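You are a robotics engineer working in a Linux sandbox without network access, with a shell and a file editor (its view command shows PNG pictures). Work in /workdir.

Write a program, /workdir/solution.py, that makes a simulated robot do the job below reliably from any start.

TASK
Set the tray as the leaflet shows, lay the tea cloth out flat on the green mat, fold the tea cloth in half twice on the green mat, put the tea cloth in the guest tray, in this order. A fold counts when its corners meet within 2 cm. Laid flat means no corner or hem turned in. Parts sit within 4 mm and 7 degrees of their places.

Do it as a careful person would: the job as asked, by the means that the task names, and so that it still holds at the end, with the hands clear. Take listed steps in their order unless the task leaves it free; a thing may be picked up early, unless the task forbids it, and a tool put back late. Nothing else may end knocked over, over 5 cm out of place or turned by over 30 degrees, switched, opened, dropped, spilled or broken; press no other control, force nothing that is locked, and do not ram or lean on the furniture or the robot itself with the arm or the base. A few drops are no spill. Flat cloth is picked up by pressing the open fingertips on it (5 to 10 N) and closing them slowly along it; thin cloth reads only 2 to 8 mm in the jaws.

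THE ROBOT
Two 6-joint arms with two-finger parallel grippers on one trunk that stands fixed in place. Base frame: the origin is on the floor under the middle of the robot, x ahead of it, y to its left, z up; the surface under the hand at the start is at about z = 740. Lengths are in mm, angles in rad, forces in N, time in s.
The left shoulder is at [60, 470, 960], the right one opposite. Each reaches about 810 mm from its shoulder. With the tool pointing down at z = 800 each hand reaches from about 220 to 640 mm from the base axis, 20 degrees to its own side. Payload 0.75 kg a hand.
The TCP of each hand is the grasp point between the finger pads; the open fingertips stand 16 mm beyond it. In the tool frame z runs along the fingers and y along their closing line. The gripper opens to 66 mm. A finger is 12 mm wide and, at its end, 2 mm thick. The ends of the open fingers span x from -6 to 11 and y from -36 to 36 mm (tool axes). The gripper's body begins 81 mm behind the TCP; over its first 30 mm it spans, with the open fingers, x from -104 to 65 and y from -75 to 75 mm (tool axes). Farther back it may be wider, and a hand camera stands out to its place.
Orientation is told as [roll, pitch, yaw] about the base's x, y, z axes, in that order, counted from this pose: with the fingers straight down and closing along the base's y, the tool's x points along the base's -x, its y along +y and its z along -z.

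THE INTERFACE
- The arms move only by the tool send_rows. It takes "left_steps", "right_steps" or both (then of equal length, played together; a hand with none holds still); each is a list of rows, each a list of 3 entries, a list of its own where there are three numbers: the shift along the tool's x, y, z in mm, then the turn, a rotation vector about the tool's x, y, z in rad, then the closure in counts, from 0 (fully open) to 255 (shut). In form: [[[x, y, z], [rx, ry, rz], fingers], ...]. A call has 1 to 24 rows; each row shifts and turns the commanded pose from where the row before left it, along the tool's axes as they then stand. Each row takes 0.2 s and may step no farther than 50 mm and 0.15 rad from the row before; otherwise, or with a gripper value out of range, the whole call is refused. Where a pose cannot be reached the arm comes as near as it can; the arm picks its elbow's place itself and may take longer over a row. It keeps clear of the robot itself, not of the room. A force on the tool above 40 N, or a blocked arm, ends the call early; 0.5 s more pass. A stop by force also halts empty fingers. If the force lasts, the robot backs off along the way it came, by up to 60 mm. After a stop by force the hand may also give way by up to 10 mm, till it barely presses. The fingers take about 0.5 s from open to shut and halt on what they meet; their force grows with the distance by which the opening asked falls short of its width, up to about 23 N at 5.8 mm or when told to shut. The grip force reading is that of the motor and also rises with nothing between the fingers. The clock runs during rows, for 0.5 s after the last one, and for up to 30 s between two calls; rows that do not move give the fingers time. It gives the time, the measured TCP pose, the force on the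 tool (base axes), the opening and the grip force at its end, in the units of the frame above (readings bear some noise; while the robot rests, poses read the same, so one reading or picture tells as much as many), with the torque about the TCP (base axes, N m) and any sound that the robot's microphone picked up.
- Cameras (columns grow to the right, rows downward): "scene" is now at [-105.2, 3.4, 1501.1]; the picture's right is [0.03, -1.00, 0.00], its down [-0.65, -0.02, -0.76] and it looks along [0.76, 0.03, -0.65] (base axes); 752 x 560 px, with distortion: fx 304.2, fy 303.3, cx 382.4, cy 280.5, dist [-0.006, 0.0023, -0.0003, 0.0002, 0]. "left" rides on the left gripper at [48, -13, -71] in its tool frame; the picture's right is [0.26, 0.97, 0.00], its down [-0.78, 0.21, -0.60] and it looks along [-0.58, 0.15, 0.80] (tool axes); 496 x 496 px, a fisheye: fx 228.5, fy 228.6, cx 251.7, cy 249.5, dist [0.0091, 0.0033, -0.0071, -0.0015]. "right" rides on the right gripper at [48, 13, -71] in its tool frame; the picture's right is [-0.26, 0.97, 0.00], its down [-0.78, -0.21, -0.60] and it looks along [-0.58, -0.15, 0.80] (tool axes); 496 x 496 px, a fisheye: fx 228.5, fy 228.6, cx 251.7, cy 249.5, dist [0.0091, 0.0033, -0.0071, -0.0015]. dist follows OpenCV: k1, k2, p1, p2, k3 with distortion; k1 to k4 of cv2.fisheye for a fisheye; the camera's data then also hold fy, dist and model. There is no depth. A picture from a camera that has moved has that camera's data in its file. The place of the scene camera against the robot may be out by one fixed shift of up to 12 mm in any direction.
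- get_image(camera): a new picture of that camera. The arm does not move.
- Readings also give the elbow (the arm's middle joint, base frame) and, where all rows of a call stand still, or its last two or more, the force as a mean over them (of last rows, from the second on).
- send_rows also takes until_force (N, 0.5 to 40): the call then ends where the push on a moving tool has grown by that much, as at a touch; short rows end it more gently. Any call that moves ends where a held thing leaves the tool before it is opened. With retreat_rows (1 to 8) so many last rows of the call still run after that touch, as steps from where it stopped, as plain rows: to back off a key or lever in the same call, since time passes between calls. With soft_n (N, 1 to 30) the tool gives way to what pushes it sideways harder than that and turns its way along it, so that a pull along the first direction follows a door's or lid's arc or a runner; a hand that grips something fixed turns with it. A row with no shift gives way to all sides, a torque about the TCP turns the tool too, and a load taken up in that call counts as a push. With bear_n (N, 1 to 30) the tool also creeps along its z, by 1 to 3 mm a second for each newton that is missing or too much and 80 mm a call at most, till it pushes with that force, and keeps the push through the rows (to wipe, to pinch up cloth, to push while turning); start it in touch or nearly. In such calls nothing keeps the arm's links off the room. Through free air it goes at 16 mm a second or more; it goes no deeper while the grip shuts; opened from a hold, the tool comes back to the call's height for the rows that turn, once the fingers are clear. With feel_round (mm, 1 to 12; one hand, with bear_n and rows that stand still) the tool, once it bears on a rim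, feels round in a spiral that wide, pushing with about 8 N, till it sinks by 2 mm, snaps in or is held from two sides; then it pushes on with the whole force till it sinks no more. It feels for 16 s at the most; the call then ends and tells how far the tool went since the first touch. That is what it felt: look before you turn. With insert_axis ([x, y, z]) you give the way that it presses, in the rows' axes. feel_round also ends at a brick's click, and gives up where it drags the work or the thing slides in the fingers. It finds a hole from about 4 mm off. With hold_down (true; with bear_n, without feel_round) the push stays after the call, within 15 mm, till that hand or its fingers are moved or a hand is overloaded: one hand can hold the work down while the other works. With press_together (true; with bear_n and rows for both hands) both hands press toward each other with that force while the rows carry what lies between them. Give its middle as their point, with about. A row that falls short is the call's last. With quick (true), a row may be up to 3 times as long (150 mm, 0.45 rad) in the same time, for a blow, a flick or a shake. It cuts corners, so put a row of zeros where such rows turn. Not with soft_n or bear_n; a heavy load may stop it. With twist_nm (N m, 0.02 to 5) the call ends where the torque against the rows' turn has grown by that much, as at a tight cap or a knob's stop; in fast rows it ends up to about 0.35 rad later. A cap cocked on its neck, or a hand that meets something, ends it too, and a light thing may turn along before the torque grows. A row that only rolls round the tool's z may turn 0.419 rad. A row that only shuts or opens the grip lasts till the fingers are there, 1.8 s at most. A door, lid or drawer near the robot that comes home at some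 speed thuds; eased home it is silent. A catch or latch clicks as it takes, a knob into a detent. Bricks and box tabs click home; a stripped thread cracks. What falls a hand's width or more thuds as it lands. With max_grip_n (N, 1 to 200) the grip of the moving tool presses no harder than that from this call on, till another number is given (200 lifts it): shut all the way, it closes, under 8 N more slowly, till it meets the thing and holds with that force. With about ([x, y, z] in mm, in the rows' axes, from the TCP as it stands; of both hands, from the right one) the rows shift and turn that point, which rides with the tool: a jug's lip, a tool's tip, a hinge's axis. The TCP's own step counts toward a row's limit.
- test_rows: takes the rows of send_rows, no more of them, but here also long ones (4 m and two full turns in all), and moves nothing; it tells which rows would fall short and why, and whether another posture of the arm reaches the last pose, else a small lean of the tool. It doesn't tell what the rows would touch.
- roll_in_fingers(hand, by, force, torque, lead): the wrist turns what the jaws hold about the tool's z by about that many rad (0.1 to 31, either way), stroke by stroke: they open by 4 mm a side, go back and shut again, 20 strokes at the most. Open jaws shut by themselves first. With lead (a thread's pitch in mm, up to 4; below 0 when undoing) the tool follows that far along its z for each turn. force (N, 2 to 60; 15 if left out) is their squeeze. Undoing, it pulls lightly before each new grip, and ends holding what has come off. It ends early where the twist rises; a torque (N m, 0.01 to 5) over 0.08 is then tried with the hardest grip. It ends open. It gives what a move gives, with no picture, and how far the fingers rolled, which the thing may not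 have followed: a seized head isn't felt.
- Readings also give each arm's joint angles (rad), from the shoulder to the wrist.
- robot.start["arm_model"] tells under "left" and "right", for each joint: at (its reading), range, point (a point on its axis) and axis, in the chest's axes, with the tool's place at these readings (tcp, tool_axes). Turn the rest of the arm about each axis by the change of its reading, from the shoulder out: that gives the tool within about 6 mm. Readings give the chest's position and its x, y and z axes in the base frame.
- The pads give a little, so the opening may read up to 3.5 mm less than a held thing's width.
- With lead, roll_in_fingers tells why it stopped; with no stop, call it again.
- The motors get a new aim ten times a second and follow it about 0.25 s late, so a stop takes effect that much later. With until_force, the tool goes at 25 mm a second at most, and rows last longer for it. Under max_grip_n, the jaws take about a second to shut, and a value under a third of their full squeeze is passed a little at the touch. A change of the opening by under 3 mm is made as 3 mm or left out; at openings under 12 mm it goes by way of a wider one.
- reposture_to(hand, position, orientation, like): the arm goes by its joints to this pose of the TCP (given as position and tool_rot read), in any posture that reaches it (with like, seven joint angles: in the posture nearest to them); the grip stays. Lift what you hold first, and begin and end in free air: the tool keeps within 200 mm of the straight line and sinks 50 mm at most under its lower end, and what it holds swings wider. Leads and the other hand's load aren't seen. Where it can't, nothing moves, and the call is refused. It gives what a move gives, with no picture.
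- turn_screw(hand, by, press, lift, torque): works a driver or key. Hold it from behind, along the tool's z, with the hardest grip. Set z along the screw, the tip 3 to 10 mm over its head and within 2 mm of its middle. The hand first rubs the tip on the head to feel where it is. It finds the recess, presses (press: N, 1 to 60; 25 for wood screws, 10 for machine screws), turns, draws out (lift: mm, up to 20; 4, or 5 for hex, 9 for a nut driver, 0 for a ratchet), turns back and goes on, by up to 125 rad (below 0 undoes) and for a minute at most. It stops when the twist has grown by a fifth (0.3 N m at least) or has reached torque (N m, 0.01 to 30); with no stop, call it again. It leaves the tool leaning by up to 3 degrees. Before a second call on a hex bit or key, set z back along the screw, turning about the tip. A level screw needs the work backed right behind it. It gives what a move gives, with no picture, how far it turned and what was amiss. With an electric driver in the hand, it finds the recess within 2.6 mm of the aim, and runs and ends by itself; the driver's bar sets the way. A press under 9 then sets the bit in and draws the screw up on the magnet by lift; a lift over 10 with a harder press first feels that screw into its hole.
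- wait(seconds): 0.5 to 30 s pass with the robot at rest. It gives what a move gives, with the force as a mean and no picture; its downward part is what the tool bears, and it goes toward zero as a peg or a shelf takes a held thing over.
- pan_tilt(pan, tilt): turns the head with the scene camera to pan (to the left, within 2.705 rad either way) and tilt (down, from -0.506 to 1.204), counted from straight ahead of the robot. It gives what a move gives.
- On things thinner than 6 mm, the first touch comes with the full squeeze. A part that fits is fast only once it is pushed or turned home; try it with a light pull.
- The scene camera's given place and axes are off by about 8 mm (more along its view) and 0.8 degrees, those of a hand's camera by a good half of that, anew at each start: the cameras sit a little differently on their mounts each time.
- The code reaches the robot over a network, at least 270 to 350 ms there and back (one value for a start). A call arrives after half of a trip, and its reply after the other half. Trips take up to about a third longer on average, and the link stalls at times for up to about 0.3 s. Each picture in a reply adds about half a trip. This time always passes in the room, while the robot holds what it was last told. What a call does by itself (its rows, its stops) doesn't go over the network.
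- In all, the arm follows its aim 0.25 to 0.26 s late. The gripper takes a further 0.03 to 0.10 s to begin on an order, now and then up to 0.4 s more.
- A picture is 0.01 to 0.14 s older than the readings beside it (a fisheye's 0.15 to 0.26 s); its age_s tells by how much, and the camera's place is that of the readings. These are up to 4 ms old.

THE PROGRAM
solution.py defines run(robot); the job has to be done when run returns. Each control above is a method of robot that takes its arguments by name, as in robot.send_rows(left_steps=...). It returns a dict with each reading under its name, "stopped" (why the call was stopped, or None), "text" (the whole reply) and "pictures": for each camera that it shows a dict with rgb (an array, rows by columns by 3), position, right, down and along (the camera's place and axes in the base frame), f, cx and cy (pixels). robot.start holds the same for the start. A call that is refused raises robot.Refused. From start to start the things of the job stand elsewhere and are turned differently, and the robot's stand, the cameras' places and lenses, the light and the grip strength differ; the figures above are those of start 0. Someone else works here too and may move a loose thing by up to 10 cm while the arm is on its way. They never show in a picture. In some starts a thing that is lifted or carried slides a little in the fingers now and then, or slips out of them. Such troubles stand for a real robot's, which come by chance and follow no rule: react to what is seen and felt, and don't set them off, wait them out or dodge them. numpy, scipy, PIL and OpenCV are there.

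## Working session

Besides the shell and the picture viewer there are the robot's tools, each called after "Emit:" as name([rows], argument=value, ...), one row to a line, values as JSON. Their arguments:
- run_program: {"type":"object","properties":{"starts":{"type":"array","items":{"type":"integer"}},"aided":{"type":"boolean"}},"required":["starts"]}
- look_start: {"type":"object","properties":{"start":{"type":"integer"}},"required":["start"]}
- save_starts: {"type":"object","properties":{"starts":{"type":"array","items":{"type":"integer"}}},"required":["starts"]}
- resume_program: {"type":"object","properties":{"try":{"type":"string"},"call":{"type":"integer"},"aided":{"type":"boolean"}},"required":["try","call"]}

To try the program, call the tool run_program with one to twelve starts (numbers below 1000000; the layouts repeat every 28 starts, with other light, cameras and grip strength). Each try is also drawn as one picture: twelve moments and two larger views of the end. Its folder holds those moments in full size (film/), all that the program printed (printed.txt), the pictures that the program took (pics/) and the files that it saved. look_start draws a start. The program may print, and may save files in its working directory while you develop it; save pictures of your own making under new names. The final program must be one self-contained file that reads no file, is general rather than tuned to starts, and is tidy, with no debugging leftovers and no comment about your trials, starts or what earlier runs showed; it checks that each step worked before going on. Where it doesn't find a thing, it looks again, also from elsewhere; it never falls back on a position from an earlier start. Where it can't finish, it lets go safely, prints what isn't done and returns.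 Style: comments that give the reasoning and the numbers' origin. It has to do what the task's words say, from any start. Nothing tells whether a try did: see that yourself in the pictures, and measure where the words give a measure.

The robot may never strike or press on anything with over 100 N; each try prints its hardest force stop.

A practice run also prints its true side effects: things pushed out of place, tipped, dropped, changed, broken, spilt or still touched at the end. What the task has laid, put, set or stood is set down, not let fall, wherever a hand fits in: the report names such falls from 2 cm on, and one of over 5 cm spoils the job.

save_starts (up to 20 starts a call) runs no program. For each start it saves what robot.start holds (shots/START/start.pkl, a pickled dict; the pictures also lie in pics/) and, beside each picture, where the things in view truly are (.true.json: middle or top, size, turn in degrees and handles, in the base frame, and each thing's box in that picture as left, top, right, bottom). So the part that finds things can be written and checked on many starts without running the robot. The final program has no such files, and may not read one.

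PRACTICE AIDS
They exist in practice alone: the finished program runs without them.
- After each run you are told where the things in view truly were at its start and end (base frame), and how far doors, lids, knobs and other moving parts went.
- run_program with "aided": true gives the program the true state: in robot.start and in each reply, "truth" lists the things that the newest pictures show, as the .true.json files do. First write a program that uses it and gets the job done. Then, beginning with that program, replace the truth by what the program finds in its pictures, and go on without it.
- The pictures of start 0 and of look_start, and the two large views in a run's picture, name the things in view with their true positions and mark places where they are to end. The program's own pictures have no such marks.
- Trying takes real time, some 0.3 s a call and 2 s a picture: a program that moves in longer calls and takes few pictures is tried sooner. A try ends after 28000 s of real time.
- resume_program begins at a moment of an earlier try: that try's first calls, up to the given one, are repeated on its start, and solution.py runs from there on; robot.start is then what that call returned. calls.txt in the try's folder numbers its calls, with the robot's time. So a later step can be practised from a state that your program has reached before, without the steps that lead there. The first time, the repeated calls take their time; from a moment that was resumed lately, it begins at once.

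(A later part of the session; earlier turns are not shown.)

```bash
cd /workdir && cat src/10_geometry.py src/20_pictures.py src/30_calibration.py
```

```text
import cv2
import numpy as np
from scipy.optimize import least_squares
from scipy.spatial.transform import Rotation

HANDS = ("left", "right")
SIDE = {"left": 1.0, "right": -1.0}
UP = np.array([0.0, 0.0, 1.0])
TABLE = 740.0                       # top of the table and of the mat


class Trouble(Exception):
    """A step could not be done; the text says which."""


# ---------------------------------------------------------------- geometry

def unit(v):
    v = np.asarray(v, float)
    return v / (np.linalg.norm(v, axis=-1, keepdims=True) + 1e-12)


def norm(v):
    return np.linalg.norm(v, axis=-1)


def at(xy, z):
    """The point(s) xy at height z."""
    xy = np.asarray(xy, float)[..., :2]
    return np.concatenate([xy, np.broadcast_to(np.asarray(z, float), xy.shape[:-1])[..., None]], -1)


def heading(angle):
    return np.stack([np.cos(angle), np.sin(angle)], -1)


def bearing(v):
    return np.arctan2(v[..., 1], v[..., 0])


def wrap(angle, period=2 * np.pi):
    return (angle + period / 2) % period - period / 2


def turn(vector):
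    return cv2.Rodrigues(np.asarray(vector, float))[0]


def turn_of(matrix):
    return Rotation.from_matrix(matrix).as_rotvec()


def about_z(a):
    c, s = np.cos(a), np.sin(a)
    return np.array([[c, -s, 0], [s, c, 0], [0, 0, 1.0]])


def about_y(a):
    c, s = np.cos(a), np.sin(a)
    return np.array([[c, 0, s], [0, 1.0, 0], [-s, 0, c]])


def tool_axes(yaw, tilt=0.0, toward=None):
    """Tool axes: fingers down, the hand camera looking along yaw, then the fingers
    swung by tilt toward the bearing `toward` (yaw itself if left out)."""
    toward = yaw if toward is None else toward
    swing = turn(tilt * np.array([np.sin(toward), -np.cos(toward), 0.0]))
    return swing @ about_z(yaw) @ np.diag([-1.0, 1.0, -1.0])


def yaw_of(axes):
    return bearing(axes[:, 1]) - np.pi / 2


def left_of(v):
    return np.stack([-v[..., 1], v[..., 0]], -1)


def rectangle(place, size):
    """Corners, counter-clockwise from the near right, of a rectangle at (x, y, yaw)."""
    signs = np.array([[-1, -1], [1, -1], [1, 1], [-1, 1]]) * np.asarray(size) / 2
    return place[:2] + signs @ about_z(place[2])[:2, :2].T


def local(place, points):
    """Points in the axes of a thing at (x, y, yaw)."""
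    return (np.asarray(points, float)[..., :2] - place[:2]) @ about_z(place[2])[:2, :2]


def world(place, points):
    return np.asarray(points, float) @ about_z(place[2])[:2, :2].T + place[:2]


# -------------------------------------------------------------- kinematics
# Lengths are those of robot.start["arm_model"] with all joints at zero. The
# reading's third joint is fixed and left out; the left arm's roll joints count
# the other way round.

SHOULDER = {"left": np.array([60.0, 470.0, 960.0]), "right": np.array([60.0, -470.0, 960.0])}
JOINT_SIGN = {"left": np.array([-1.0, 1, 1, -1, 1, -1]), "right": np.ones(6)}
UPPER_ARM = np.array([59.6, 0.0, 300.0])
FOREARM = 300.0
HAND = 199.7
# The joints' ranges less a margin; the elbow and the wrist also stay clear of straight.
JOINT_LOW = np.array([-2.9, -1.7, 0.47, -2.9, 0.2, -2.9])
JOINT_HIGH = np.array([2.9, 1.17, 3.0, 2.9, 2.1, 2.9])


def forward(hand, q):
    """TCP, tool axes, elbow and wrist at joint angles q."""
    upper = about_z(q[0]) @ about_y(q[1])
    fore = upper @ about_y(q[2])
    axes = fore @ about_z(q[3]) @ about_y(q[4]) @ about_z(q[5])
    elbow = SHOULDER[hand] + upper @ UPPER_ARM
    wrist = elbow + FOREARM * fore[:, 2]
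    return wrist + HAND * axes[:, 2], axes, elbow, wrist


def inverse(hand, position, axes):
    """Elbow-up joint angles for a pose, or None beyond the arm's length."""
    w = position - HAND * axes[:, 2] - SHOULDER[hand]
    a, kink = norm(UPPER_ARM), np.arctan2(UPPER_ARM[0], UPPER_ARM[2])
    cosine = (w @ w - a * a - FOREARM ** 2) / (2 * a * FOREARM)
    if abs(cosine) > 1:
        return None
    bend = np.arccos(cosine)
    q0 = np.arctan2(w[1], w[0])
    q1 = (np.arctan2(norm(w[:2]), w[2]) - kink
          - np.arctan2(FOREARM * np.sin(bend), a + FOREARM * cosine))
    q2 = bend + kink
    m = (about_z(q0) @ about_y(q1 + q2)).T @ axes
    return np.array([q0, q1, q2, np.arctan2(m[1, 2], m[0, 2]),
                     np.arccos(np.clip(m[2, 2], -1, 1)), np.arctan2(m[2, 1], -m[2, 0])])


def camera_mount(hand):
    """Nominal place and axes (right, down, along) of a hand camera in its tool frame."""
    s = SIDE[hand]
    along = unit([-0.5767, 0.1528 * s, 0.8025])
    right = np.array([0.256 * s, 0.9667, 0.0])
    right = unit(right - along * (right @ along))
    return np.array([48.0, -12.7 * s, -70.7]), np.stack([right, np.cross(along, right), along], 1)


MOUNT = {hand: camera_mount(hand) for hand in HANDS}


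# ---------------------------------------------------------------- pictures

def sample(image, pixels):
    """Image values at any array of (column, row) positions; zero outside."""
    pixels = np.asarray(pixels, np.float32)
    flat = pixels.reshape(-1, 2)
    padded = np.concatenate([flat, np.zeros((-len(flat) % 500 or 500, 2), np.float32)]).reshape(-1, 500, 2)
    values = cv2.remap(image, padded[..., 0], padded[..., 1], cv2.INTER_LINEAR)
    return values.reshape(-1, *image.shape[2:])[:len(flat)].reshape(*pixels.shape[:-1], *image.shape[2:])


class View:
    """A picture with its lens. position and axes begin as the robot gives them and
    are then replaced by the calibrated ones."""

    def __init__(self, name, shot):
        self.name = name
        self.image = cv2.GaussianBlur(np.asarray(shot["rgb"], np.float32), (0, 0), 0.7)
        self.position = self.given_position = np.array(shot["position"], float)
        axes = np.stack([shot["right"], shot["down"], shot["along"]], 1)
        self.axes = self.given_axes = turn(turn_of(axes))
        self.centre = np.array([shot["cx"], shot["cy"]])
        self.focal = np.array([shot["f"], shot.get("fy", shot["f"])])
        self.fisheye = shot.get("model") == "fisheye"
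        self.k = np.array(shot.get("dist", np.zeros(5)), float)
        if name in HANDS:
            shift, mount = MOUNT[name]
            tool = self.axes @ mount.T
            self.joints = inverse(name, self.position - tool @ shift, tool)

    def _stretch(self, t):
        """Radial factor of the lens at angle (fisheye) or tangent t."""
        k, t2 = self.k, t * t
        if self.fisheye:
            return 1 + t2 * (k[0] + t2 * (k[1] + t2 * (k[2] + t2 * k[3])))
        return 1 + t2 * (k[0] + t2 * (k[1] + t2 * k[4]))

    def project(self, points):
        p = (np.asarray(points, float) - self.position) @ self.axes
        r = norm(p[..., :2]) + 1e-9
        t = np.minimum(np.arctan2(r, p[..., 2]), 1.4)
        t = t if self.fisheye else np.minimum(np.tan(t), 2.5)
        return self.centre + self.focal * p[..., :2] * (t * self._stretch(t) / r)[..., None]

    def rays(self, pixels):
        """Unit rays through pixels, in the camera's axes."""
        p = (np.asarray(pixels, float) - self.centre) / self.focal
        r = norm(p) + 1e-9
        t = r
        for _ in range(5):
            t = r / self._stretch(t)
        t = t if self.fisheye else np.arctan(t)
        return at(p * (np.sin(t) / r)[..., None], np.cos(t))

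    def on_plane(self, pixels, z):
        rays = self.rays(pixels) @ self.axes.T
        return self.position + rays * ((z - self.position[2]) / np.minimum(rays[..., 2], -1e-3))[..., None]

    def colours(self, points):
        return sample(self.image, self.project(points))


class Plan:
    """A view redrawn from straight above on the level plane z; rows run along x."""

    def __init__(self, view, centre, size, z, scale):
        self.scale = scale
        self.origin = np.asarray(centre, float)[:2] - np.asarray(size) / 2
        rows, columns = (np.broadcast_to(size, 2) / scale).astype(int)
        self.grid = self.origin + scale * np.moveaxis(np.mgrid[:rows, :columns], 0, -1)
        self.image = view.colours(at(self.grid, z))

    def blobs(self, mask, least_area):
        """Outlines (mm) of the mask's patches of at least that many mm2, largest first."""
        found = cv2.findContours(mask.astype(np.uint8), cv2.RETR_EXTERNAL, cv2.CHAIN_APPROX_NONE)[0]
        found = [c for c in found if cv2.contourArea(c) * self.scale ** 2 >= least_area]
        found.sort(key=cv2.contourArea, reverse=True)
        return [self.origin + self.scale * c[:, 0, ::-1] for c in found]


def area(outline):
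    return cv2.contourArea(np.asarray(outline, np.float32))


def opened(mask, size):
    kernel = cv2.getStructuringElement(cv2.MORPH_ELLIPSE, (size, size))
    return cv2.morphologyEx(mask.astype(np.uint8), cv2.MORPH_OPEN, kernel) > 0


def closed(mask, size):
    kernel = cv2.getStructuringElement(cv2.MORPH_ELLIPSE, (size, size))
    return cv2.morphologyEx(mask.astype(np.uint8), cv2.MORPH_CLOSE, kernel) > 0


# Surfaces are told apart by a = log(G/R) and b = log(B/G), which shadows and exposure
# leave alone. Their usual (a, b): mat (0.17, -0.40), table (-0.11, -0.30), wood (-0.40,
# -0.70), cloth (0.15, 0.30). The limits lie between these and allow for colour casts.

MAT_COLOUR = np.array([89.0, 106.0, 70.0])      # each camera's gains make the mat look so


def chroma(image):
    logs = np.log(image + 3.0)
    return logs[..., 1] - logs[..., 0], logs[..., 2] - logs[..., 1]


def is_mat(image):
    a, b = chroma(image)
    return (a > 0.06) & (a < 0.3) & (b < -0.22) & (image[..., 1] > 30)


def is_table(image):
    a, b = chroma(image)
    return (a < -0.02) & (a > -0.21) & (b < -0.15) & (b > -0.46) & (image[..., 0] > 70)


def is_wood(image):
    a, b = chroma(image)
    return (a < -0.24) & (b < -0.42) & (image[..., 0] > 45)


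def is_blue(image):
    return (chroma(image)[1] > 0.06) & (image[..., 2] > image[..., 0] + 7)


def is_pale(image, limit=-0.25):
    """Less yellow than table, mat and wood: paper, china, the cloth's stripes and sheen."""
    return (chroma(image)[1] > limit) & (image.max(-1) > 45)


def is_bamboo(image):
    a, b = chroma(image)
    return (a < -0.1) & (a > -0.6) & (b < -0.52) & (image[..., 0] > 45)


def is_finger(image):
    return image.max(-1) < 42


def is_lit(image):
    return image.max(-1) > 60


def border(image, inside, outside, gap=4):
    """Sub-pixel points where one kind of surface gives way to another, with outward normals."""
    found = cv2.findContours(opened(inside(image), 3).astype(np.uint8), cv2.RETR_LIST, cv2.CHAIN_APPROX_NONE)[0]
    found = [c[:, 0].astype(float) for c in found if len(c) > 60]
    if not found:
        return np.zeros((0, 2)), np.zeros((0, 2))
    points = np.concatenate([c[::2] for c in found])
    along = np.concatenate([(np.roll(c, -4, 0) - np.roll(c, 4, 0))[::2] for c in found])
    normals = unit(along[:, ::-1] * [-1, 1])
    steps = np.arange(-gap, gap + 1.01, 0.5)
    cuts = sample(image, points[:, None] + steps[:, None] * normals[:, None])
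    clean = inside(cuts[:, :2]).all(1) & outside(cuts[:, -2:]).all(1)
    points, normals, cuts = points[clean], normals[clean], cuts[clean]
    change = cuts[:, -1] - cuts[:, 0]
    share = np.einsum("nsk,nk->ns", cuts - cuts[:, :1], change) / (change ** 2).sum(1)[:, None]
    offsets = steps[-1] - 0.5 * (np.clip(share, 0, 1).sum(1) - 0.5)
    return points + offsets[:, None] * normals, normals


# ------------------------------------------------------------- calibration
# The readings are off by degrees, but in a steady way: each joint has an offset, each
# arm's foot and each camera a small shift. These are fitted at the start, together with
# the places of mat and tray, so that the edges of mat, tray and fingertips fall where
# the pictures show them. All later work is done in the frame that results.

MAT_SIZE = np.array([380.0, 400.0])
TRAY_SIZE = np.array([300.0, 206.0])
TRAY_TOP = TABLE + 16.0
# A fingertip's outline in the tool frame, with y counted outward from its pad: the
# tip's two corners, a point up its back and one up its pad. Triangulated from hand
# pictures at several openings; the finger on the camera's side comes first.
FINGERTIP = np.array([
    [[8.43, 0.48, 17.97], [-1.24, 0.02, 16.33], [13.38, 12.06, -7.6], [-12.37, 3.21, -11.6]],
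    [[8.45, 0.11, 16.77], [-1.44, -0.07, 16.35], [12.49, 14.37, -7.6], [-11.76, 2.85, -11.6]]])
TIP = np.array([3.5, 0.0, 16.5])    # the middle between the fingertips

# What is fitted, and how far (mm, rad) it is expected to lie from the given value.
ARM_SPREAD = np.r_[0.02, 0.02, 0.02, 0.05, 0.05, 0.06,     # joint offsets
                   5, 5, 4, 0.005, 0.005,                  # the foot's shift and lean
                   4, 4, 4, 0.005, 0.005, 0.005]           # the camera on its mount
SPREAD = {"left": ARM_SPREAD, "right": ARM_SPREAD, "scene": np.r_[9, 9, 9, 0.01, 0.01, 0.01],
          "mat": np.r_[40, 40, 0.1], "tray": np.r_[40, 40, 0.1]}


class Calibration:
    def __init__(self, mat, tray):
        self.guess = {name: np.zeros(len(spread)) for name, spread in SPREAD.items()}
        self.guess.update(mat=np.array(mat, float), tray=np.array(tray, float))
        self.value = {name: guess.copy() for name, guess in self.guess.items()}
        self.sightings = []
        self.gain = {}

    def tool(self, hand, q):
        """True TCP and tool axes at read joint angles."""
        x = self.value[hand]
        position, axes = forward(hand, q + x[:6])[:2]
        lean = turn([x[9], x[10], 0])
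        return SHOULDER[hand] + x[6:9] + lean @ (position - SHOULDER[hand]), lean @ axes

    def joints(self, hand, position, axes):
        """The joint readings at which the tool truly has this pose; None if out of reach."""
        x = self.value[hand]
        back = turn([x[9], x[10], 0]).T
        q = inverse(hand, SHOULDER[hand] + back @ (position - SHOULDER[hand] - x[6:9]), back @ axes)
        if q is None or (q - x[:6] < JOINT_LOW).any() or (q - x[:6] > JOINT_HIGH).any():
            return None
        return q - x[:6]

    def mount(self, hand):
        x = self.value[hand]
        return MOUNT[hand][0] + x[11:14], turn(x[14:17]) @ MOUNT[hand][1]

    def place(self, view):
        """Give a view its true position and axes."""
        if view.name in HANDS:
            view.tcp, view.tool = self.tool(view.name, view.joints)
            shift, axes = self.mount(view.name)
            view.position, view.axes = view.tcp + view.tool @ shift, view.tool @ axes
        else:
            x = self.value["scene"]
            view.position, view.axes = view.given_position + x[:3], turn(x[3:]) @ view.given_axes
        return view

    def _edges(self, kind, view):
        """The model's edges as (from, to), each with its surface on the left as seen."""
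        if kind == "fingers":
            lines = []
            for s in (1.0, -1.0):
                near, far, back, pad = (FINGERTIP[int(s == SIDE[view.name])] + [0, view.opening / 2, 0]) * [1, s, 1]
                lines += [np.array(line)[::int(s)] for line in ((back, near), (near, far), (far, pad))]
            return view.tcp + np.array(lines) @ view.tool.T
        corners = rectangle(self.value[kind], MAT_SIZE if kind == "mat" else TRAY_SIZE)
        lines = at(np.stack([corners, np.roll(corners, -1, 0)], 1), TABLE)
        if kind == "mat":
            return lines[[0, 2, 3]]     # the leaflet may stand on the far edge
        facing = np.cross(lines[:, 1] - lines[:, 0], view.position - lines[:, 0])[:, 2] < 0
        lines[~facing, :, 2] = TRAY_TOP
        return lines

    def balance(self, views):
        """Take one camera's colour cast and exposure from the middle of the mat."""
        points = at(world(self.value["mat"], np.mgrid[-130:130:10, -130:130:10].reshape(2, -1).T), TABLE)
        colours = np.concatenate([view.colours(points) for view in views])
        green = (colours[:, 1] > 50) & (colours[:, 1] > colours[:, 0]) & (colours[:, 1] > colours[:, 2])
        if green.sum() > 100:
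            gain = self.gain[views[0].name] = np.float32(MAT_COLOUR / np.median(colours[green], 0))
            for view in views:
                view.image *= gain

    def add(self, view):
        kinds = [("mat", is_mat, is_table, 4), ("tray", is_wood, is_table, 4)]
        if view.name in HANDS:
            kinds.append(("fingers", is_finger, is_lit, 3))
        for kind, inside, outside, gap in kinds:
            pixels, normals = border(view.image, inside, outside, gap)
            rays = view.rays(pixels)
            self.sightings.append((view, kind, rays, unit(view.rays(pixels + normals) - rays)))

    def _match(self, sighting, gate):
        """The border points within gate (rad) of a model edge that runs their way, and which."""
        view, kind, rays, normals = sighting
        lines = self._edges(kind, self.place(view)) - view.position
        planes = unit(np.cross(lines[:, 0], lines[:, 1]))
        seen = rays @ view.axes.T
        across = np.cross(planes[None], seen[:, None])
        span = lines[:, 1] - lines[:, 0]
        share = -(across * lines[:, 0]).sum(-1) / ((across * span).sum(-1) + 1e-12)
        ahead = ((lines[:, 0] + share[..., None] * span) * seen[:, None]).sum(-1) > 0
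        margin = 0.12 if kind == "fingers" else 0.04
        fits = ahead & (abs(share - 0.5) < 0.5 - margin) & (normals @ view.axes.T @ planes.T > 0.85)
        miss = np.where(fits, abs(seen @ planes.T), np.inf)
        good = miss.min(1) < gate
        return view, kind, rays[good], miss.argmin(1)[good]

    def _misses(self, match):
        view, kind, rays, which = match
        lines = self._edges(kind, self.place(view)) - view.position
        return (rays @ view.axes.T * unit(np.cross(lines[:, 0], lines[:, 1]))[which]).sum(1)

    def solve(self, gates=(0.2, 0.12, 0.06, 0.03, 0.015, 0.008, 0.006, 0.006)):
        """Gauss-Newton with a gate that narrows. Returns the number of points that fit,
        by camera and kind."""
        first = dict(zip(SPREAD, np.cumsum([0] + [len(s) for s in SPREAD.values()])))
        spread = np.concatenate(list(SPREAD.values()))
        for gate in gates:
            # Other wood lies near the tray, so it is matched only once the mat has been.
            matches = [self._match(s, gate) for s in self.sightings if s[1] != "tray" or gate < 0.1]
            matches = [m for m in matches if len(m[3]) > 5]
            for _ in range(2):
                normal = np.eye(len(spread))
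                slope = np.concatenate([self.value[n] - self.guess[n] for n in SPREAD]) / spread
                for match in matches:
                    miss = self._misses(match)
                    jacobian = np.zeros((len(miss), len(spread)))
                    for name in (match[0].name, match[1]):
                        for i, step in enumerate(SPREAD.get(name, ())):
                            self.value[name][i] += 1e-3 * step
                            jacobian[:, first[name] + i] = (self._misses(match) - miss) / 1e-3
                            self.value[name][i] -= 1e-3 * step
                    # Points along one edge share their errors: an edge counts as 10 points at most.
                    counts = np.bincount(match[3])[match[3]]
                    weight = np.minimum(1, 10 / counts) / ((gate / 3) ** 2 + miss ** 2)
                    normal += jacobian.T @ (weight[:, None] * jacobian)
                    slope += jacobian.T @ (weight * miss)
                change = -np.linalg.solve(normal, slope) * spread
                for name in SPREAD:
                    self.value[name] += change[first[name]:first[name] + len(SPREAD[name])]
        fitted = {}
        for view, kind, rays, _ in matches:
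            fitted[view.name, kind] = fitted.get((view.name, kind), 0) + len(rays)
        return fitted


def box_of(outline):
    """Place (x, y, yaw within 45 degrees) and size of the smallest rectangle round an outline."""
    centre, size, angle = cv2.minAreaRect(np.asarray(outline, np.float32))
    yaw = wrap(np.radians(angle), np.pi / 2)
    swapped = abs(wrap(np.radians(angle) - yaw, np.pi)) > 1
    return np.r_[centre, yaw], np.array(size[::-1] if swapped else size)


def find_mat_and_tray(scene):
    """Rough places of mat and tray in a scene picture; None for what is not there."""
    plan = Plan(scene, (500, 0), (700, 1500), TABLE, 3.0)
    mat = tray = None
    for outline in plan.blobs(opened(is_mat(plan.image), 5), 0.5 * MAT_SIZE.prod())[:1]:
        mat, size = box_of(outline)
        mat[:2] = world(mat, (MAT_SIZE - size) / 2)     # measured from the near right corner
    least = 0.25
    for outline in plan.blobs(opened(is_wood(plan.image), 5), 0.6 * TRAY_SIZE.prod()):
        place, size = box_of(outline)
        if size[1] > size[0]:
            place[2], size = wrap(place[2] + np.pi / 2, np.pi), size[::-1]
        misfit = abs(np.log(size / TRAY_SIZE)).max()
        if misfit < least:
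            tray, least = place, misfit
    return mat, tray
```

```bash
cd /workdir && cat src/40_arms.py src/50_room.py
```

```text
# ------------------------------------------------------------------ motion
# A joint comes to rest short of its aim by its friction, and the shoulder and elbow sag.
# Both were read off joint angles against commands and are added to the aim beforehand.

FRICTION = np.array([2.3, 12.5, 7.0, 2.5, 3.0, 2.5]) * 1e-3     # rad
TAKE_UP = np.array([2.0, 2.0, 5.0, 4.0, 4.0, 4.0]) * 1e-3       # travel over which it is added
STIFFNESS = 2.0                         # N per mm that the aim lies below a surface
FULL_OPEN = 66.0
FAST, STEADY, SLOW = 34.0, 20.0, 8.0    # mm a row
TURN_ARM = 300.0                        # a turn of 1 rad counts as so many mm of path


def sag(hand, q):
    elbow, wrist = (norm((p - SHOULDER[hand])[:2]) for p in forward(hand, q)[2:])
    return np.array([0, 2.3e-5 * (elbow + 1.4 * wrist), 2.7e-5 * (wrist - elbow), 0, 0, 0])


def between(a, b, share):
    """The pose that share of the way from pose a to pose b."""
    return a[0] + share * (b[0] - a[0]), a[1] @ turn(share * turn_of(a[1].T @ b[1]))


class Arms:
    """Both arms in the calibrated frame. A pose is (fingertips' middle, tool axes)."""

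    def __init__(self, robot):
        self.robot = robot
        self.calibration = Calibration(np.zeros(3), np.zeros(3))
        self.q, self.opening, self.force = {}, {}, {}
        self._read(robot.start)
        self.aim = {hand: self.q[hand] - sag(hand, self.q[hand]) for hand in HANDS}
        self.closure = {hand: 0 for hand in HANDS}

    def _read(self, reply):
        self.reply = reply
        for hand in HANDS:
            axes = Rotation.from_euler("xyz", reply[hand + "_tool_rot"]).as_matrix() @ tool_axes(0.0)
            q = inverse(hand, np.array(reply[hand + "_position"], float), axes)
            read = np.array(reply[hand + "_joint angles"])[[0, 1, 3, 4, 5, 6]] * JOINT_SIGN[hand]
            self.q[hand] = q if q is not None and abs(q - read).max() < 0.02 else read
            self.opening[hand] = reply[hand + "_grip_width"]
            self.force[hand] = np.array(reply.get(hand + "_mean force", reply[hand + "_contact_force"]))

    def pose(self, hand, q=None):
        position, axes = self.calibration.tool(hand, self.q[hand] if q is None else q)
        return position + axes @ TIP, axes

    def joints(self, hand, pose):
        return self.calibration.joints(hand, pose[0] - pose[1] @ TIP, pose[1])

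    def look(self, camera):
        view = View(camera, self.robot.get_image(camera=camera)["pictures"][camera])
        view.opening = self.opening.get(camera)
        view.image *= self.calibration.gain.get(camera, 1)
        return self.calibration.place(view)

    def _send(self, aims, **options):
        """Play joint aims, one a row and hand. Returns whether it ended at a touch that was asked for."""
        count = len(next(iter(aims.values())))
        size = int(np.ceil(count / np.ceil(count / 24)))
        for first in range(0, count, size):
            steps = {}
            for hand, series in aims.items():
                steps[hand + "_steps"] = rows = []
                position, axes = forward(hand, self.aim[hand])[:2]
                for aim, closure in series[first:first + size]:
                    ahead, turned = forward(hand, aim)[:2]
                    shift, twist = (ahead - position) @ axes, turn_of(axes.T @ turned)
                    rows.append([shift.round(3).tolist(), twist.round(5).tolist(), int(closure)])
                    position, axes, self.aim[hand], self.closure[hand] = ahead, turned, aim, closure
            reply = self.robot.send_rows(**steps, **options)
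            self._read(reply)
            if reply["stopped"]:
                for hand in aims:       # a stop sets the command to the measured pose
                    self.aim[hand] = self.q[hand].copy()
                if "as was asked" not in reply["stopped"]:
                    raise Trouble("a move was " + reply["stopped"].split(";")[0])
                return True
        return False

    def _track(self, hand, poses, lengths, shares):
        """Joint angles at those shares of a chain of straight lines from the present pose."""
        chain = [self.pose(hand)] + poses
        ends = np.r_[0, np.cumsum(lengths)]
        track = []
        for s in shares * ends[-1]:
            i = min(np.searchsorted(ends, s, "right"), len(poses)) - 1
            track.append(self.joints(hand, between(chain[i], chain[i + 1], (s - ends[i]) / lengths[i])))
        if track[-1] is None:
            raise Trouble("the %s hand can't reach %s" % (hand, poses[-1][0].round()))
        # Where the line leaves the arm's range, the joints go straight across the gap.
        track = [self.q[hand]] + track
        known = [i for i, q in enumerate(track) if q is not None]
        return np.array([np.interp(np.arange(1, len(track)), known, [track[i][j] for i in known])
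                         for j in range(6)]).T

    def _lengths(self, hand, poses):
        chain = [self.pose(hand)] + poses
        return [max(norm(b[0] - a[0]), TURN_ARM * norm(turn_of(a[1].T @ b[1])), 1e-3)
                for a, b in zip(chain, chain[1:])]

    def move(self, paths, speed=FAST, opening=None, free=True, **options):
        """Move hands through poses: paths is {hand: pose or list of poses}. Paths with equally
        many poses keep step. free says that the hands end clear of everything."""
        paths = {hand: path if isinstance(path, list) else [path] for hand, path in paths.items()}
        lengths = {hand: self._lengths(hand, path) for hand, path in paths.items()}
        if len({len(path) for path in paths.values()}) == 1:
            lengths = dict.fromkeys(paths, np.max(list(lengths.values()), 0))
        length = max(sum(legs) for legs in lengths.values())
        count = int(np.ceil(length / speed))
        while True:
            # Ease in and out, so that nothing swings and the joints end on their friction's edge.
            pace = np.ones(count)
            if length > 8:
                pace = np.r_[0.5, pace[1:], 0.55, 0.25]
            shares = np.cumsum(pace) / pace.sum()
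            tracks = {hand: self._track(hand, path, lengths[hand], shares) for hand, path in paths.items()}
            aims, leans = {}, {}
            for hand, track in tracks.items():
                closure = self.closure[hand] if opening is None else self.counts(opening)
                before = self.q[hand]
                lean = np.clip((self.aim[hand] + sag(hand, before) - before) / FRICTION, -1, 1)
                aims[hand], sure = [], np.zeros(6)
                for q in track:
                    lean = np.clip(lean + (q - before) / TAKE_UP, -1, 1)
                    sure = np.where((q - before) * lean >= 0, sure + abs(q - before), 0)
                    aims[hand].append((q - sag(hand, q) + lean * FRICTION, closure))
                    before = q
                leans[hand] = lean, sure > 2 * TAKE_UP
            if all(self._within_a_row(hand, aims[hand]) for hand in aims):
                break
            count += 1 + count // 4
        gaps = [hands_apart([self.pose(hand, tracks[hand][i] if hand in tracks else None) for hand in HANDS])
                for i in range(len(shares))]
        if min(gaps) < min(4.0, gaps[0] - 1):
            raise Trouble("the hands would touch each other")
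        stopped = self._send(aims, **options)
        if free and not stopped:
            # What a joint still lacks is a steady error of the aim; later moves make up for it.
            for hand, (lean, moved) in leans.items():
                resting = self.q[hand] - sag(hand, self.q[hand]) + lean * FRICTION
                self.aim[hand] = np.where(moved, resting, self.aim[hand])
        return stopped

    def _within_a_row(self, hand, aims):
        poses = [forward(hand, aim)[:2] for aim in [self.aim[hand]] + [a[0] for a in aims]]
        return all(norm(b[0] - a[0]) < 49 and norm(turn_of(a[1].T @ b[1])) < 0.147
                   for a, b in zip(poses, poses[1:]))

    def centre(self, targets, offset=np.zeros(3), within=0.7):
        """Bring the fingertips, or a point at that offset from them in the tool's axes, over
        {hand: (x, y)}. Only the arm's foot and the wrist turn: they have little friction."""
        def spot(hand, q):
            position, axes = self.calibration.tool(hand, q)
            return (position + axes @ (TIP + offset))[:2]

        for _ in range(4):
            aims = {}
            for hand, target in targets.items():
                here = spot(hand, self.q[hand])
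                if norm(target[:2] - here) > within:
                    joints = np.eye(6)[[0, 4]]
                    levers = np.array([spot(hand, self.q[hand] + 1e-3 * j) - here for j in joints]) / 1e-3
                    change = np.linalg.solve(levers.T, target[:2] - here) @ joints
                    aims[hand] = [(self.aim[hand] + np.clip(1.1 * change, -0.03, 0.03), self.closure[hand])]
            if not aims:
                break
            self._send(aims)

    @staticmethod
    def counts(opening):
        return int(round(255 * (1 - np.clip(opening / FULL_OPEN, 0, 1))))

    def grip(self, hands, openings, **options):
        """Rows that stand still and take the fingers through these openings (mm)."""
        self._send({hand: [(self.aim[hand], self.counts(w)) for w in openings] for hand in hands}, **options)

    def glide(self, hands, openings):
        """The same at an even 0.2 s a row: a slight roll to and fro keeps rows from waiting."""
        roll = np.array([0, 0, 0, 0, 0, 0.002])
        self._send({hand: [(self.aim[hand] + i % 2 * roll, self.counts(w)) for i, w in enumerate(openings)]
                    for hand in hands})

    def press(self, hands, force):
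        """With the fingertips on something, shift their aim until they push with about that force.
        Returns how far each aim was raised."""
        raised = dict.fromkeys(hands, 0.0)
        for _ in range(3):
            aims = {}
            for hand in hands:
                step = np.clip((self.force[hand][2] - force) / STIFFNESS, -4, 3)
                position, axes = forward(hand, self.aim[hand])[:2]
                aim = inverse(hand, position + step * UP, axes)
                if abs(step) > 1.2 and aim is not None:
                    aims[hand] = [(aim, self.closure[hand])]
                    raised[hand] += step
            if not aims:
                break
            self._send(aims)
        return raised

    def reaches(self, hand, pose):
        q = self.joints(hand, pose)
        return q is not None and q[2] > 0.56        # leaves the elbow room for corrections

    def swung(self, hand, point, axes, least=0.0, most=1.3):
        """A pose at point: these axes with the fingers swung away from the shoulder just as
        far as the reach needs. None if there is none."""
        outward = bearing(point - SHOULDER[hand])
        for tilt in np.arange(least, most + 1e-6, 0.03):
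            pose = np.array(point, float), turn(tilt * np.array([np.sin(outward), -np.cos(outward), 0])) @ axes
            if self.reaches(hand, pose):
                return pose
        return None

    def reaching(self, hand, point, yaw=None, least=0.0, most=1.0):
        """The same from upright fingers."""
        yaw = bearing(point - SHOULDER[hand]) if yaw is None else yaw
        return self.swung(hand, point, tool_axes(yaw), least, most)

    def parked(self, hand):
        """Beside the table's middle, where the hand hides nothing from the scene camera."""
        return np.array([290.0, 640.0 * SIDE[hand], 985.0]), tool_axes(0.0)

    def park(self, hands=HANDS):
        paths = {}
        for hand in hands:
            position, axes = self.pose(hand)
            # Up first: at 900 the fingertips clear all that stands on the table.
            rise = self.swung(hand, at(position, 900.0), axes) if position[2] < 880 else None
            paths[hand] = ([rise] if rise else []) + [self.parked(hand)]
        self.move(paths)


def calibrate(arms):
    """Find mat and tray, and fit the errors of arms and cameras."""
    arms.park()
    for pan, tilt in ((0.0, 0.85), (0.0, 0.7), (0.25, 0.95), (-0.25, 0.95)):
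        arms.robot.pan_tilt(pan=pan, tilt=tilt)
        arms.robot.wait(seconds=0.5)
        scene = arms.look("scene")
        mat, tray = find_mat_and_tray(scene)
        if mat is not None and tray is not None:
            break
    else:
        raise Trouble("the green mat or the guest tray was not found")
    calibration = arms.calibration = Calibration(mat, tray)
    views = {"scene": [scene], "left": [], "right": []}
    # Each hand looks at the edges from places and turns that move every joint. Entries:
    # x from the mat's middle, y from it toward the hand's side, height, yaw inward, tilt.
    near_mat = [(-160, 40, 980, 0.2, 0.0), (-60, 20, 900, 0.9, 0.4), (-150, 0, 890, -0.1, 0.0)]
    aside = [(-130, 290, 960, 0.5, 0.0), (0, 270, 900, 0.8, 0.0), (-140, 250, 900, 0.0, 0.35)]
    for first in HANDS:
        for stations in zip(near_mat, aside):
            poses = {}
            for hand in HANDS:
                x, y, z, yaw, tilt = stations[hand != first]
                point = at(mat[:2] + [x, y * SIDE[hand]], z)
                point[0] = np.clip(point[0], 280, 430)      # short of the leaflet
                poses[hand] = arms.reaching(hand, point, -yaw * SIDE[hand], tilt)
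            arms.move({hand: pose for hand, pose in poses.items() if pose})
            arms.grip(HANDS, [FULL_OPEN])
            for hand in HANDS:
                views[hand].append(arms.look(hand))
    for series in views.values():
        calibration.balance(series)
        for view in series:
            calibration.add(view)
    fitted = calibration.solve()
    calibration.sightings = []
    for hand in HANDS:
        if fitted.get((hand, "mat"), 0) < 200 or fitted.get((hand, "fingers"), 0) < 100:
            raise Trouble("the %s hand's camera could not be calibrated" % hand)
    return fitted



# --------------------------------------------------------------- obstacles

BASKET_SIZE = np.array([180.0, 200.0])
BASKET_TOP = TABLE + 30.0
BASKET_FLOOR = TABLE + 5.0
LEAFLET_TOP = TABLE + 270.0


# The gripper as boxes in its tool frame, from its silhouettes: the fingers' rails, the block
# on its stalk, the camera, the motor with the wrist.
HAND_BOXES = np.array([[[-38, -77, -112], [30, 77, -64]], [[-116, -30, -138], [-30, 30, -94]],
                       [[28, -28, -112], [66, 28, -55]], [[-42, -42, -235], [46, 42, -110]]]) - TIP
HAND_BODY = np.concatenate([np.stack(np.meshgrid(*(np.linspace(a, b, 2 + int((b - a) / 24)) for a, b in box.T)), -1)
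                           .reshape(-1, 3) for box in HAND_BOXES])


def hand_points(opening):
    """Points all over a hand in its tool axes, counted from the fingertips' middle. A finger
    widens from 12 x 2 mm at its end to about 44 x 42 mm at the body."""
    fingers = [[x - TIP[0], s * (opening / 2 + y), -back] for back in (0, 8, 16, 26, 38, 52, 68, 84)
               for x in (max(-1.5 - 0.38 * back, -22), 3.5, min(8.5 + 0.2 * back, 22))
               for y in (0, 2 + back / 2) for s in (-1, 1)]
    return np.concatenate([HAND_BODY, fingers])


def hands_apart(poses):
    """The gap between the two grippers at these poses."""
    if norm(poses[0][0] - poses[1][0]) > 450:
        return 100.0
    gaps = []
    for (position, axes), (other, other_axes) in (poses, poses[::-1]):
        points = ((position + hand_points(50.0) @ axes.T - other) @ other_axes)[:, None]
        beyond = np.maximum(HAND_BOXES[:, 0] - points, points - HAND_BOXES[:, 1])
        gaps.append((norm(np.maximum(beyond, 0)) + np.minimum(beyond.max(-1), 0)).min())
    return min(*gaps, 100.0)


class Room:
    """What stands on the table, each thing as an upright box with rounded corners."""

    def __init__(self):
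        self.things = {}

    def put(self, name, place, size, top, rounding=0.0):
        self.things[name] = np.array(place, float), np.array(size) / 2 - rounding, top, rounding

    def beside(self, name, points):
        """How far points lie outside a thing, seen from above."""
        if name not in self.things:
            return np.full(np.shape(points)[:-1], np.inf)
        place, half, _, rounding = self.things[name]
        beyond = abs(local(place, points)) - half
        return norm(np.maximum(beyond, 0)) + np.minimum(beyond.max(-1), 0) - rounding

    def distance(self, points, skip=()):
        """The least gap between any of the points and any thing."""
        return min((np.maximum(self.beside(name, points), points[..., 2] - thing[2]).min()
                    for name, thing in self.things.items() if name not in skip), default=np.inf)

    def clearance(self, pose, opening, skip=()):
        """The gap that a hand leaves to the things, and its body to the table."""
        points = pose[0] + hand_points(opening) @ pose[1].T
        return min(self.distance(points, skip), points[:len(HAND_BODY), 2].min() - TABLE)

    def find_basket(self, scene, tray):
        """By its size. Cloth in it hides stretches of the rim, so it is also tried with the cloth."""
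        plan = Plan(scene, (480, 100), (560, 1100), BASKET_TOP - 5, 2.0)
        elsewhere = (abs(local(tray, plan.grid)) < TRAY_SIZE / 2 + 30).all(-1) | (self.beside("leaflet", plan.grid) < 0)
        bamboo = opened(is_bamboo(plan.image) & ~elsewhere, 2)
        for mask in (bamboo, closed(bamboo | cloth_mask(plan), 3)):
            for outline in plan.blobs(mask, 1500):
                place, size = box_of(outline)
                within = (abs(local(place, plan.grid)) < size / 2).all(-1)
                if (abs(np.sort(size) - BASKET_SIZE) < 22).all() and bamboo[within].mean() > 0.05:
                    self.put("basket", place, np.maximum(size, BASKET_SIZE[np.argsort(size)]), BASKET_TOP, 25.0)
                    return

    def find_leaflet(self, scene, mat):
        """The leaflet leans back from its foot, which is the near border of the big pale patch."""
        plan = Plan(scene, mat[:2] + [290, 0], (320, 900), TABLE, 2.0)
        for outline in plan.blobs(opened(is_pale(plan.image), 3), 15000)[:1]:
            ys = np.unique(outline[:, 1])
            xs = np.array([outline[outline[:, 1] == y, 0].min() for y in ys])
            half = len(ys) // 2
            slope = np.median((xs[half:2 * half] - xs[:half]) / (ys[half:2 * half] - ys[:half]))
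            foot = np.median(xs - slope * ys)
            ends = np.percentile(ys[abs(xs - slope * ys - foot) < 12], [0, 100])
            place = np.array([foot + slope * ends.mean(), ends.mean(), -np.arctan(slope)])
            self.put("leaflet", np.r_[world(place, [90, 0]), place[2]], (180, np.ptp(ends) + 10), LEAFLET_TOP)
```

```bash
cd /workdir && cat src/70_seeing_cloth.py src/80_cloth.py
```

```text
# -------------------------------------------------------- seeing the cloth

CLOTH = 300.0                       # the side of the square tea cloth
STRIPES = np.array([1, 3, 5]) / 6   # where its white stripes meet two of its hems


def cloth_mask(plan):
    """The blue parts and the stripes and sheen between them."""
    blue = opened(is_blue(plan.image), 3)
    beside = cv2.distanceTransform(np.uint8(~blue), cv2.DIST_L2, 3) * plan.scale < 7
    return opened(closed(blue, int(11 / plan.scale) | 1) | (beside & is_pale(plan.image, -0.17)), 3)


class Corner:
    """A tip of an outline: where it is, its angle, and which way the cloth lies from it."""

    def __init__(self, outline, index):
        self.index, self.point = index, outline[index]
        arms = [outline[(index + s * np.arange(4, 17)) % len(outline)] for s in (-1, 1)]
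        self.back, self.ahead = (unit(arm[-5:].mean(0) - arm[:5].mean(0)) for arm in arms)
        self.angle = (bearing(self.back) - bearing(self.ahead)) % (2 * np.pi)
        self.inward = heading(bearing(self.ahead) + self.angle / 2)
        # Blur rounds a tip off, and a turned-in tip is missing altogether: the gap between
        # the outline and the point where its two edges would meet tells which.
        a, b = (arm.mean(0) for arm in arms)
        along = np.linalg.lstsq(np.stack([self.back, -self.ahead], 1), b - a, rcond=None)[0][0]
        self.tip = a + along * self.back
        self.blunt = norm(outline - self.tip).min()
        if self.blunt > 6:
            self.tip = self.point


class Shape:
    """The cloth's outline on a level plane, counter-clockwise in steps of 2 mm."""
    STEP = 2.0

    def __init__(self, view, outline, z):
        self.view, self.z = view, z
        if cv2.contourArea(np.float32(outline), oriented=True) < 0:
            outline = outline[::-1]
        outline = sum(np.roll(outline, k, 0) for k in range(-2, 3)) / 5
        ring = np.concatenate([outline, outline[:1]])
        run = np.r_[0, np.cumsum(norm(np.diff(ring, axis=0)))]
        self.outline = np.stack([np.interp(np.arange(0, run[-1], self.STEP), run, c) for c in ring.T], 1)
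        self.area = area(self.outline)
        self.place, self.size = box_of(self.outline)
        back, ahead = (np.roll(self.outline, k, 0) - self.outline for k in (11, -11))
        angle = (bearing(back) - bearing(ahead)) % (2 * np.pi)
        sharpest = angle <= np.min([np.roll(angle, k) for k in range(-10, 11)], 0)
        self.corners = [Corner(self.outline, i) for i in np.flatnonzero(sharpest & (angle < 2.45))]
        for corner in self.corners:
            self._judge(corner)

    @classmethod
    def seen(cls, view, centre, size, z=TABLE + 2, scale=1.0, least_area=6000):
        plan = Plan(view, centre, size, z, scale)
        found = plan.blobs(cloth_mask(plan), least_area)
        return cls(view, found[0], z) if found else None

    def depth(self, points):
        """How far inside the outline points lie; negative outside."""
        ring = np.float32(self.outline)
        points = np.asarray(points, float)
        found = [cv2.pointPolygonTest(ring, tuple(p), True) for p in points.reshape(-1, 2)]
        return np.reshape(found, points.shape[:-1])

    def edge(self, first, second):
        """The outline from one corner on to another."""
        count = (second.index - first.index) % len(self.outline)
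        return np.roll(self.outline, -first.index, 0)[:count + 1]

    def _stripes(self, corner, way):
        """How far from a corner white stripes meet the outline, going on (1) or back (-1)."""
        steps = np.arange(9, 50)
        rim = self.outline[(corner.index + way * steps) % len(self.outline)]
        along = unit(np.roll(self.outline, -4, 0) - np.roll(self.outline, 4, 0))
        inward = left_of(along[(corner.index + way * steps) % len(self.outline)])
        red = np.mean([self.view.colours(at(rim + depth * inward, self.z))[:, 0] for depth in (10, 13, 16)], 0)
        # A stripe gives back about three times the red of the blue ground; sheen up to 1.5 times.
        peaks = (red > 1.6 * np.percentile(red, 40)) & (red >= np.roll(red, 1)) & (red >= np.roll(red, -1))
        return norm(rim[peaks] - corner.tip)

    def _judge(self, corner):
        """At a real corner a stripe meets one of the two hems a sixth of the side away, and none
        meets the other. striped says which (1 ahead, -1 back); it is 0 at the end of a fold."""
        corner.striped = 0
        if 0.9 < corner.angle < 2.0:
            ahead, back = self._stripes(corner, 1), self._stripes(corner, -1)
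            for way, these, others in ((1, ahead, back), (-1, back, ahead)):
                if len(these) and (abs(these - STRIPES[0] * CLOTH) < 13).all() and not (others < 75).any():
                    corner.striped = way

    def hem(self, first, second):
        """Whether the outline from one corner to the next could be one whole hem."""
        length = self.STEP * (len(self.edge(first, second)) - 1)
        return 0.8 * CLOTH < length < 1.1 * CLOTH and norm(first.tip - second.tip) > 0.85 * length

    def nearest(self, point, within=np.inf):
        """The corner nearest to a point; None if there is none so near."""
        near = [corner for corner in self.corners if norm(corner.tip - point) < within]
        return min(near, key=lambda corner: norm(corner.tip - point), default=None)

    def inside(self, point, way, depth):
        """The spot on the line through point along `way` where it has entered the cloth by depth."""
        line = point + np.arange(-40.0, 60.0)[:, None] * way
        return line[np.argmax(self.depth(line) > 0)] + depth * way

    def square(self):
        """The four corners, counter-clockwise from the near right, if the cloth lies open with
        no more than ripples in it; else None."""
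        corners = [self.nearest(point, 60) for point in rectangle(self.place, self.size)]
        if all(corners) and self.area > 0.75 * CLOTH ** 2 and all(
                first.angle < 2.0 and self.hem(first, second) for first, second in zip(corners, corners[1:] + corners)):
            return corners
        return None


def square_place(tips):
    """The place (x, y, yaw) of the square that fits four tips best."""
    centre, model = tips.mean(0), rectangle(np.zeros(3), (1, 1))
    return np.r_[centre, np.arctan2((left_of(model) * (tips - centre)).sum(), (model * (tips - centre)).sum())]


# ------------------------------------------------------ handling the cloth

PINCH_FORCE = 7.0       # N on the open fingertips; the task says 5 to 10
CORNER_GRIP = 42.0      # openings to pinch from: narrow at a corner, to gather little,
FOLD_GRIP = 58.0        # and wide on a fold line, so that all layers buckle
CORNER_TILT = 0.3       # keeps the grippers' bodies apart at the two ends of a hem
# How a hanging strip comes down taut while its foot stays put, from a catenary that
# friction just holds: the hand's way ahead and its height, as shares of the length.
LAYING = np.array([[0, 1.05], [0.17, 0.93], [0.35, 0.82], [0.52, 0.69], [0.68, 0.54], [0.8, 0.41],
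                   [0.88, 0.29], [0.94, 0.18], [0.98, 0.08], [1, 0]])


def rising(start, end):
    """Stations from one to another, up first and across later."""
    shares = np.arange(1, 7)[:, None] / 6
    return start + shares ** np.array([1.5, 1.5, 0.8, 1.5, 1.5])[:len(start)] * (end - start)


def laying(start, end, length):
    """Stations that lay down what hangs by that length. What the way has beyond the length
    is used up early: brushing over the mat turns the hem backward, so that it can't tuck in."""
    way = norm((end - start)[:2])
    brushed = np.minimum(np.linspace(0, 2.2, len(LAYING)), 1) * max(way - length, 0)
    ahead = LAYING[:, 0] * length + brushed
    stations = start + (ahead / ahead[-1])[:, None] * (end - start)
    stations[:, 2] = end[2] + LAYING[:, 1] * length
    return stations


class Pair:
    """Both hands as they hold one line of the cloth. A station is that line's middle (x, y, z),
    its bearing from the right hand to the left, and its length."""

    def __init__(self, arms, poses, upright=False):
        self.arms = arms
        left, right = (poses[hand][0] for hand in HANDS)
        self.start = np.r_[(left + right) / 2, bearing(left - right), norm((left - right)[:2])]
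        self.axes = {hand: tool_axes(yaw_of(axes), CORNER_TILT) if upright else axes
                     for hand, (_, axes) in poses.items()}

    def station(self, xy, z, turned=0.0):
        return np.r_[xy, z, self.start[3] + turned, self.start[4]]

    def paths(self, stations):
        """The hands' poses at the stations; None if they can't reach or would meet."""
        paths = {hand: [] for hand in HANDS}
        for x, y, z, angle, span in stations:
            poses = [self.arms.swung(hand, at([x, y] + SIDE[hand] * span / 2 * heading(angle), z),
                                     about_z(angle - self.start[3]) @ self.axes[hand]) for hand in HANDS]
            if not all(poses) or hands_apart(poses) < 6:
                return None
            for hand, pose in zip(HANDS, poses):
                paths[hand].append(pose)
        return paths

    def go(self, stations, speed, **options):
        paths = self.paths(stations)
        if paths is None:
            raise Trouble("the hands can't reach where the cloth has to go")
        self.arms.move(paths, speed, **options)


class ClothHands:
    """Looking at the cloth, pinching it, stroking it and letting it go."""

    def __init__(self, arms, room):
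        self.arms, self.room = arms, room
        self.mat, self.tray = arms.calibration.value["mat"], arms.calibration.value["tray"]

    def survey(self):
        """The cloth's outline from the scene camera, with the hands out of the way."""
        self.arms.park()
        scene = self.arms.look("scene")
        self.room.find_leaflet(scene, self.mat)
        self.room.find_basket(scene, self.tray)
        shape = Shape.seen(scene, self.mat[:2], (560, 1300))
        if shape is None:
            raise Trouble("the tea cloth is not to be seen")
        return shape

    def free_width(self):
        """The stretch of y over which the mat is free of the basket."""
        ys = self.mat[1] + np.arange(-200.0, 201.0, 2.0)
        xs = self.mat[0] + np.arange(-170.0, 171.0, 20.0)
        free = self.room.beside("basket", np.stack(np.meshgrid(xs, ys), -1)).min(1) > 0
        return ys[0], ys[np.argmin(np.r_[free, False]) - 1]

    def come_over(self, poses, opening):
        """To low poses; from afar by way of a height that clears all on the table."""
        paths = {}
        for hand, (point, axes) in poses.items():
            above = None
            if norm((self.arms.pose(hand)[0] - point)[:2]) > 100:
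                above = self.arms.swung(hand, at(point + [0, 50 * SIDE[hand], 0], max(point[2], 880.0)), axes)
            paths[hand] = [above or (point, axes), (point, axes)]
        self.arms.move(paths, opening=opening)

    def close_up(self, poses, height, size):
        """Hover over the poses and outline the cloth there with each hand's own camera."""
        self.come_over({hand: self.arms.swung(hand, point + height * UP, axes) or (point + 45 * UP, axes)
                        for hand, (point, axes) in poses.items()}, FULL_OPEN)
        self.arms.grip(poses, [FULL_OPEN])
        return {hand: Shape.seen(self.arms.look(hand), point, size, point[2], size / 400, 1000)
                for hand, (point, _) in poses.items()}

    def touching(self, hand, xy, yaw, opening, least=0.0, floor=TABLE, skip=()):
        """Both fingertips on the floor round xy, closing across yaw. For reach the hand tilts
        about its closing line only, so that both fingers press alike. None if there is no room."""
        for tilt in np.arange(least, 0.86, 0.04):
            axes = tool_axes(yaw, tilt)
            # Tilted, a fingertip stands on its corner, 5 mm from its middle.
            point = at(xy, floor) - axes @ np.array([5.0, 0, 0.9]) * min(1, tilt / 0.15)
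            if self.arms.reaches(hand, (point, axes)) and self.arms.joints(hand, (point + 45 * UP, axes)) is not None:
                return (point, axes) if self.room.clearance((point, axes), opening, skip) > 4 else None
        return None

    def corner_pose(self, hand, shape, corner, yaw, opening=CORNER_GRIP):
        """The pinch nearest to a corner that has both fingertips well on the cloth, or None."""
        across = left_of(heading(yaw)) * (opening / 2 + 1)
        for inset in np.arange(22.0, 80.0, 2.0):
            spots = corner.tip + inset * corner.inward + np.arange(-10, 11, 2)[:, None] * left_of(corner.inward)
            margins = np.minimum(shape.depth(spots + across), shape.depth(spots - across))
            if margins.max() > 5.5:
                return self.touching(hand, spots[margins.argmax()], yaw, opening, CORNER_TILT)
        return None

    def corner_poses(self, hand, shape, corner):
        """The best few pinches. Closing across the corner leaves the least crease; other ways
        serve where reach or room forbid that."""
        poses = []
        for twist in (0.0, 0.4, -0.4, 0.8, -0.8, np.pi / 2):
            for flip in (0.0, np.pi):
                pose = len(poses) < 5 and self.corner_pose(hand, shape, corner, bearing(corner.inward) + twist + flip)
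                poses += [pose] if pose else []
        return poses

    def bear_down(self, poses, force):
        """From just above, press the fingertips on the cloth. Returns each aim's height over its pose."""
        self.arms.move({hand: (point - 2 * UP, axes) for hand, (point, axes) in poses.items()}, SLOW, free=False)
        return {hand: raised - 2 for hand, raised in self.arms.press(poses, force).items()}

    def pinch(self, poses, opening, lift=20.0):
        """Press the open fingertips on the cloth, close slowly and lift a little. Returns the
        hands that got nothing."""
        arms = self.arms
        self.come_over({hand: (point + 30 * UP, axes) for hand, (point, axes) in poses.items()}, opening)
        self.bear_down(poses, PINCH_FORCE)
        # Under 12 mm the jaws go by way of a wider opening, so the last step is one jump.
        arms.glide(poses, np.linspace(opening, 14, 9)[1:])
        arms.grip(poses, [0, 0])
        arms.move({hand: (point + lift * UP, axes) for hand, (point, axes) in poses.items()}, SLOW)
        return [hand for hand in poses if not self.holds(hand)]

    def holds(self, hand):
        return self.arms.closure[hand] == 255 and self.arms.opening[hand] > 0.6

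    def pinch_corners(self, corners, poses):
        """Pinch {hand: corner} at about these poses, each placed anew by a close look.
        Returns how far from the tips the hands hold."""
        insets = {}
        for opening in (CORNER_GRIP, FOLD_GRIP):
            for hand, near in self.close_up(poses, 70.0, 180.0).items():
                found = near and near.nearest(corners[hand].tip, 25)
                pose = found and self.corner_pose(hand, near, found, yaw_of(poses[hand][1]), opening)
                if not pose:
                    raise Trouble("a corner of the tea cloth is not where it was")
                poses, insets[hand] = {**poses, hand: pose}, norm(pose[0][:2] - found.tip)
            poses = {hand: poses[hand] for hand in self.pinch(poses, opening)}
            if not poses:
                return insets
        raise Trouble("a corner of the tea cloth could not be pinched")

    def unpinch(self, hands, opening):
        """The pinch backwards: pressing while the fingers open irons its crease out."""
        poses = {}
        for hand in hands:
            point, axes = self.arms.pose(hand)
            poses[hand] = self.touching(hand, point[:2], yaw_of(axes), opening)
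        pressing = {hand: pose for hand, pose in poses.items() if pose}
        if pressing:
            self.bear_down(pressing, PINCH_FORCE - 1)
        self.arms.glide(hands, np.r_[np.linspace(14, opening, 6), opening, opening])
        self.back_off(hands)

    def let_go(self, hands):
        self.arms.grip(hands, [32.0])
        self.back_off(hands)

    def back_off(self, hands):
        paths = {}
        for hand in hands:
            point, axes = self.arms.pose(hand)
            paths[hand] = [self.arms.swung(hand, point + way, axes) or (point, axes)
                           for way in (12 * UP, 20 * UP - 50 * axes[:, 2])]
        self.arms.move(paths, 14)

    def stroking(self, hand, start, end):
        """The two poses of a stroke with shut fingers, or None."""
        yaw = bearing((start + end) / 2 - SHOULDER[hand][:2])
        farther = max(start, end, key=lambda xy: norm(xy - SHOULDER[hand][:2]))
        for yaw in (yaw, yaw + 0.6, yaw - 0.6):
            pose = self.touching(hand, farther, yaw, 0.0)
            if pose:
                path = [(pose[0] + at(xy - farther, 0.0), pose[1]) for xy in (start, end)]
                if all(self.arms.reaches(hand, pose) and self.room.clearance(pose, 0.0) > 2 for pose in path):
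                    return path
        return None

    def stroke(self, paths):
        """Press shut fingertips on the cloth and slide them: the cloth clings to them more than to the mat."""
        starts = {hand: path[0] for hand, path in paths.items()}
        self.come_over({hand: (point + 35 * UP, axes) for hand, (point, axes) in starts.items()}, 0.0)
        heights = self.bear_down(starts, PINCH_FORCE)
        self.arms.move({hand: [(point + (heights[hand] - 1) * UP, axes) for point, axes in path]
                        for hand, path in paths.items()}, SLOW, free=False)
        self.back_off(paths)
```

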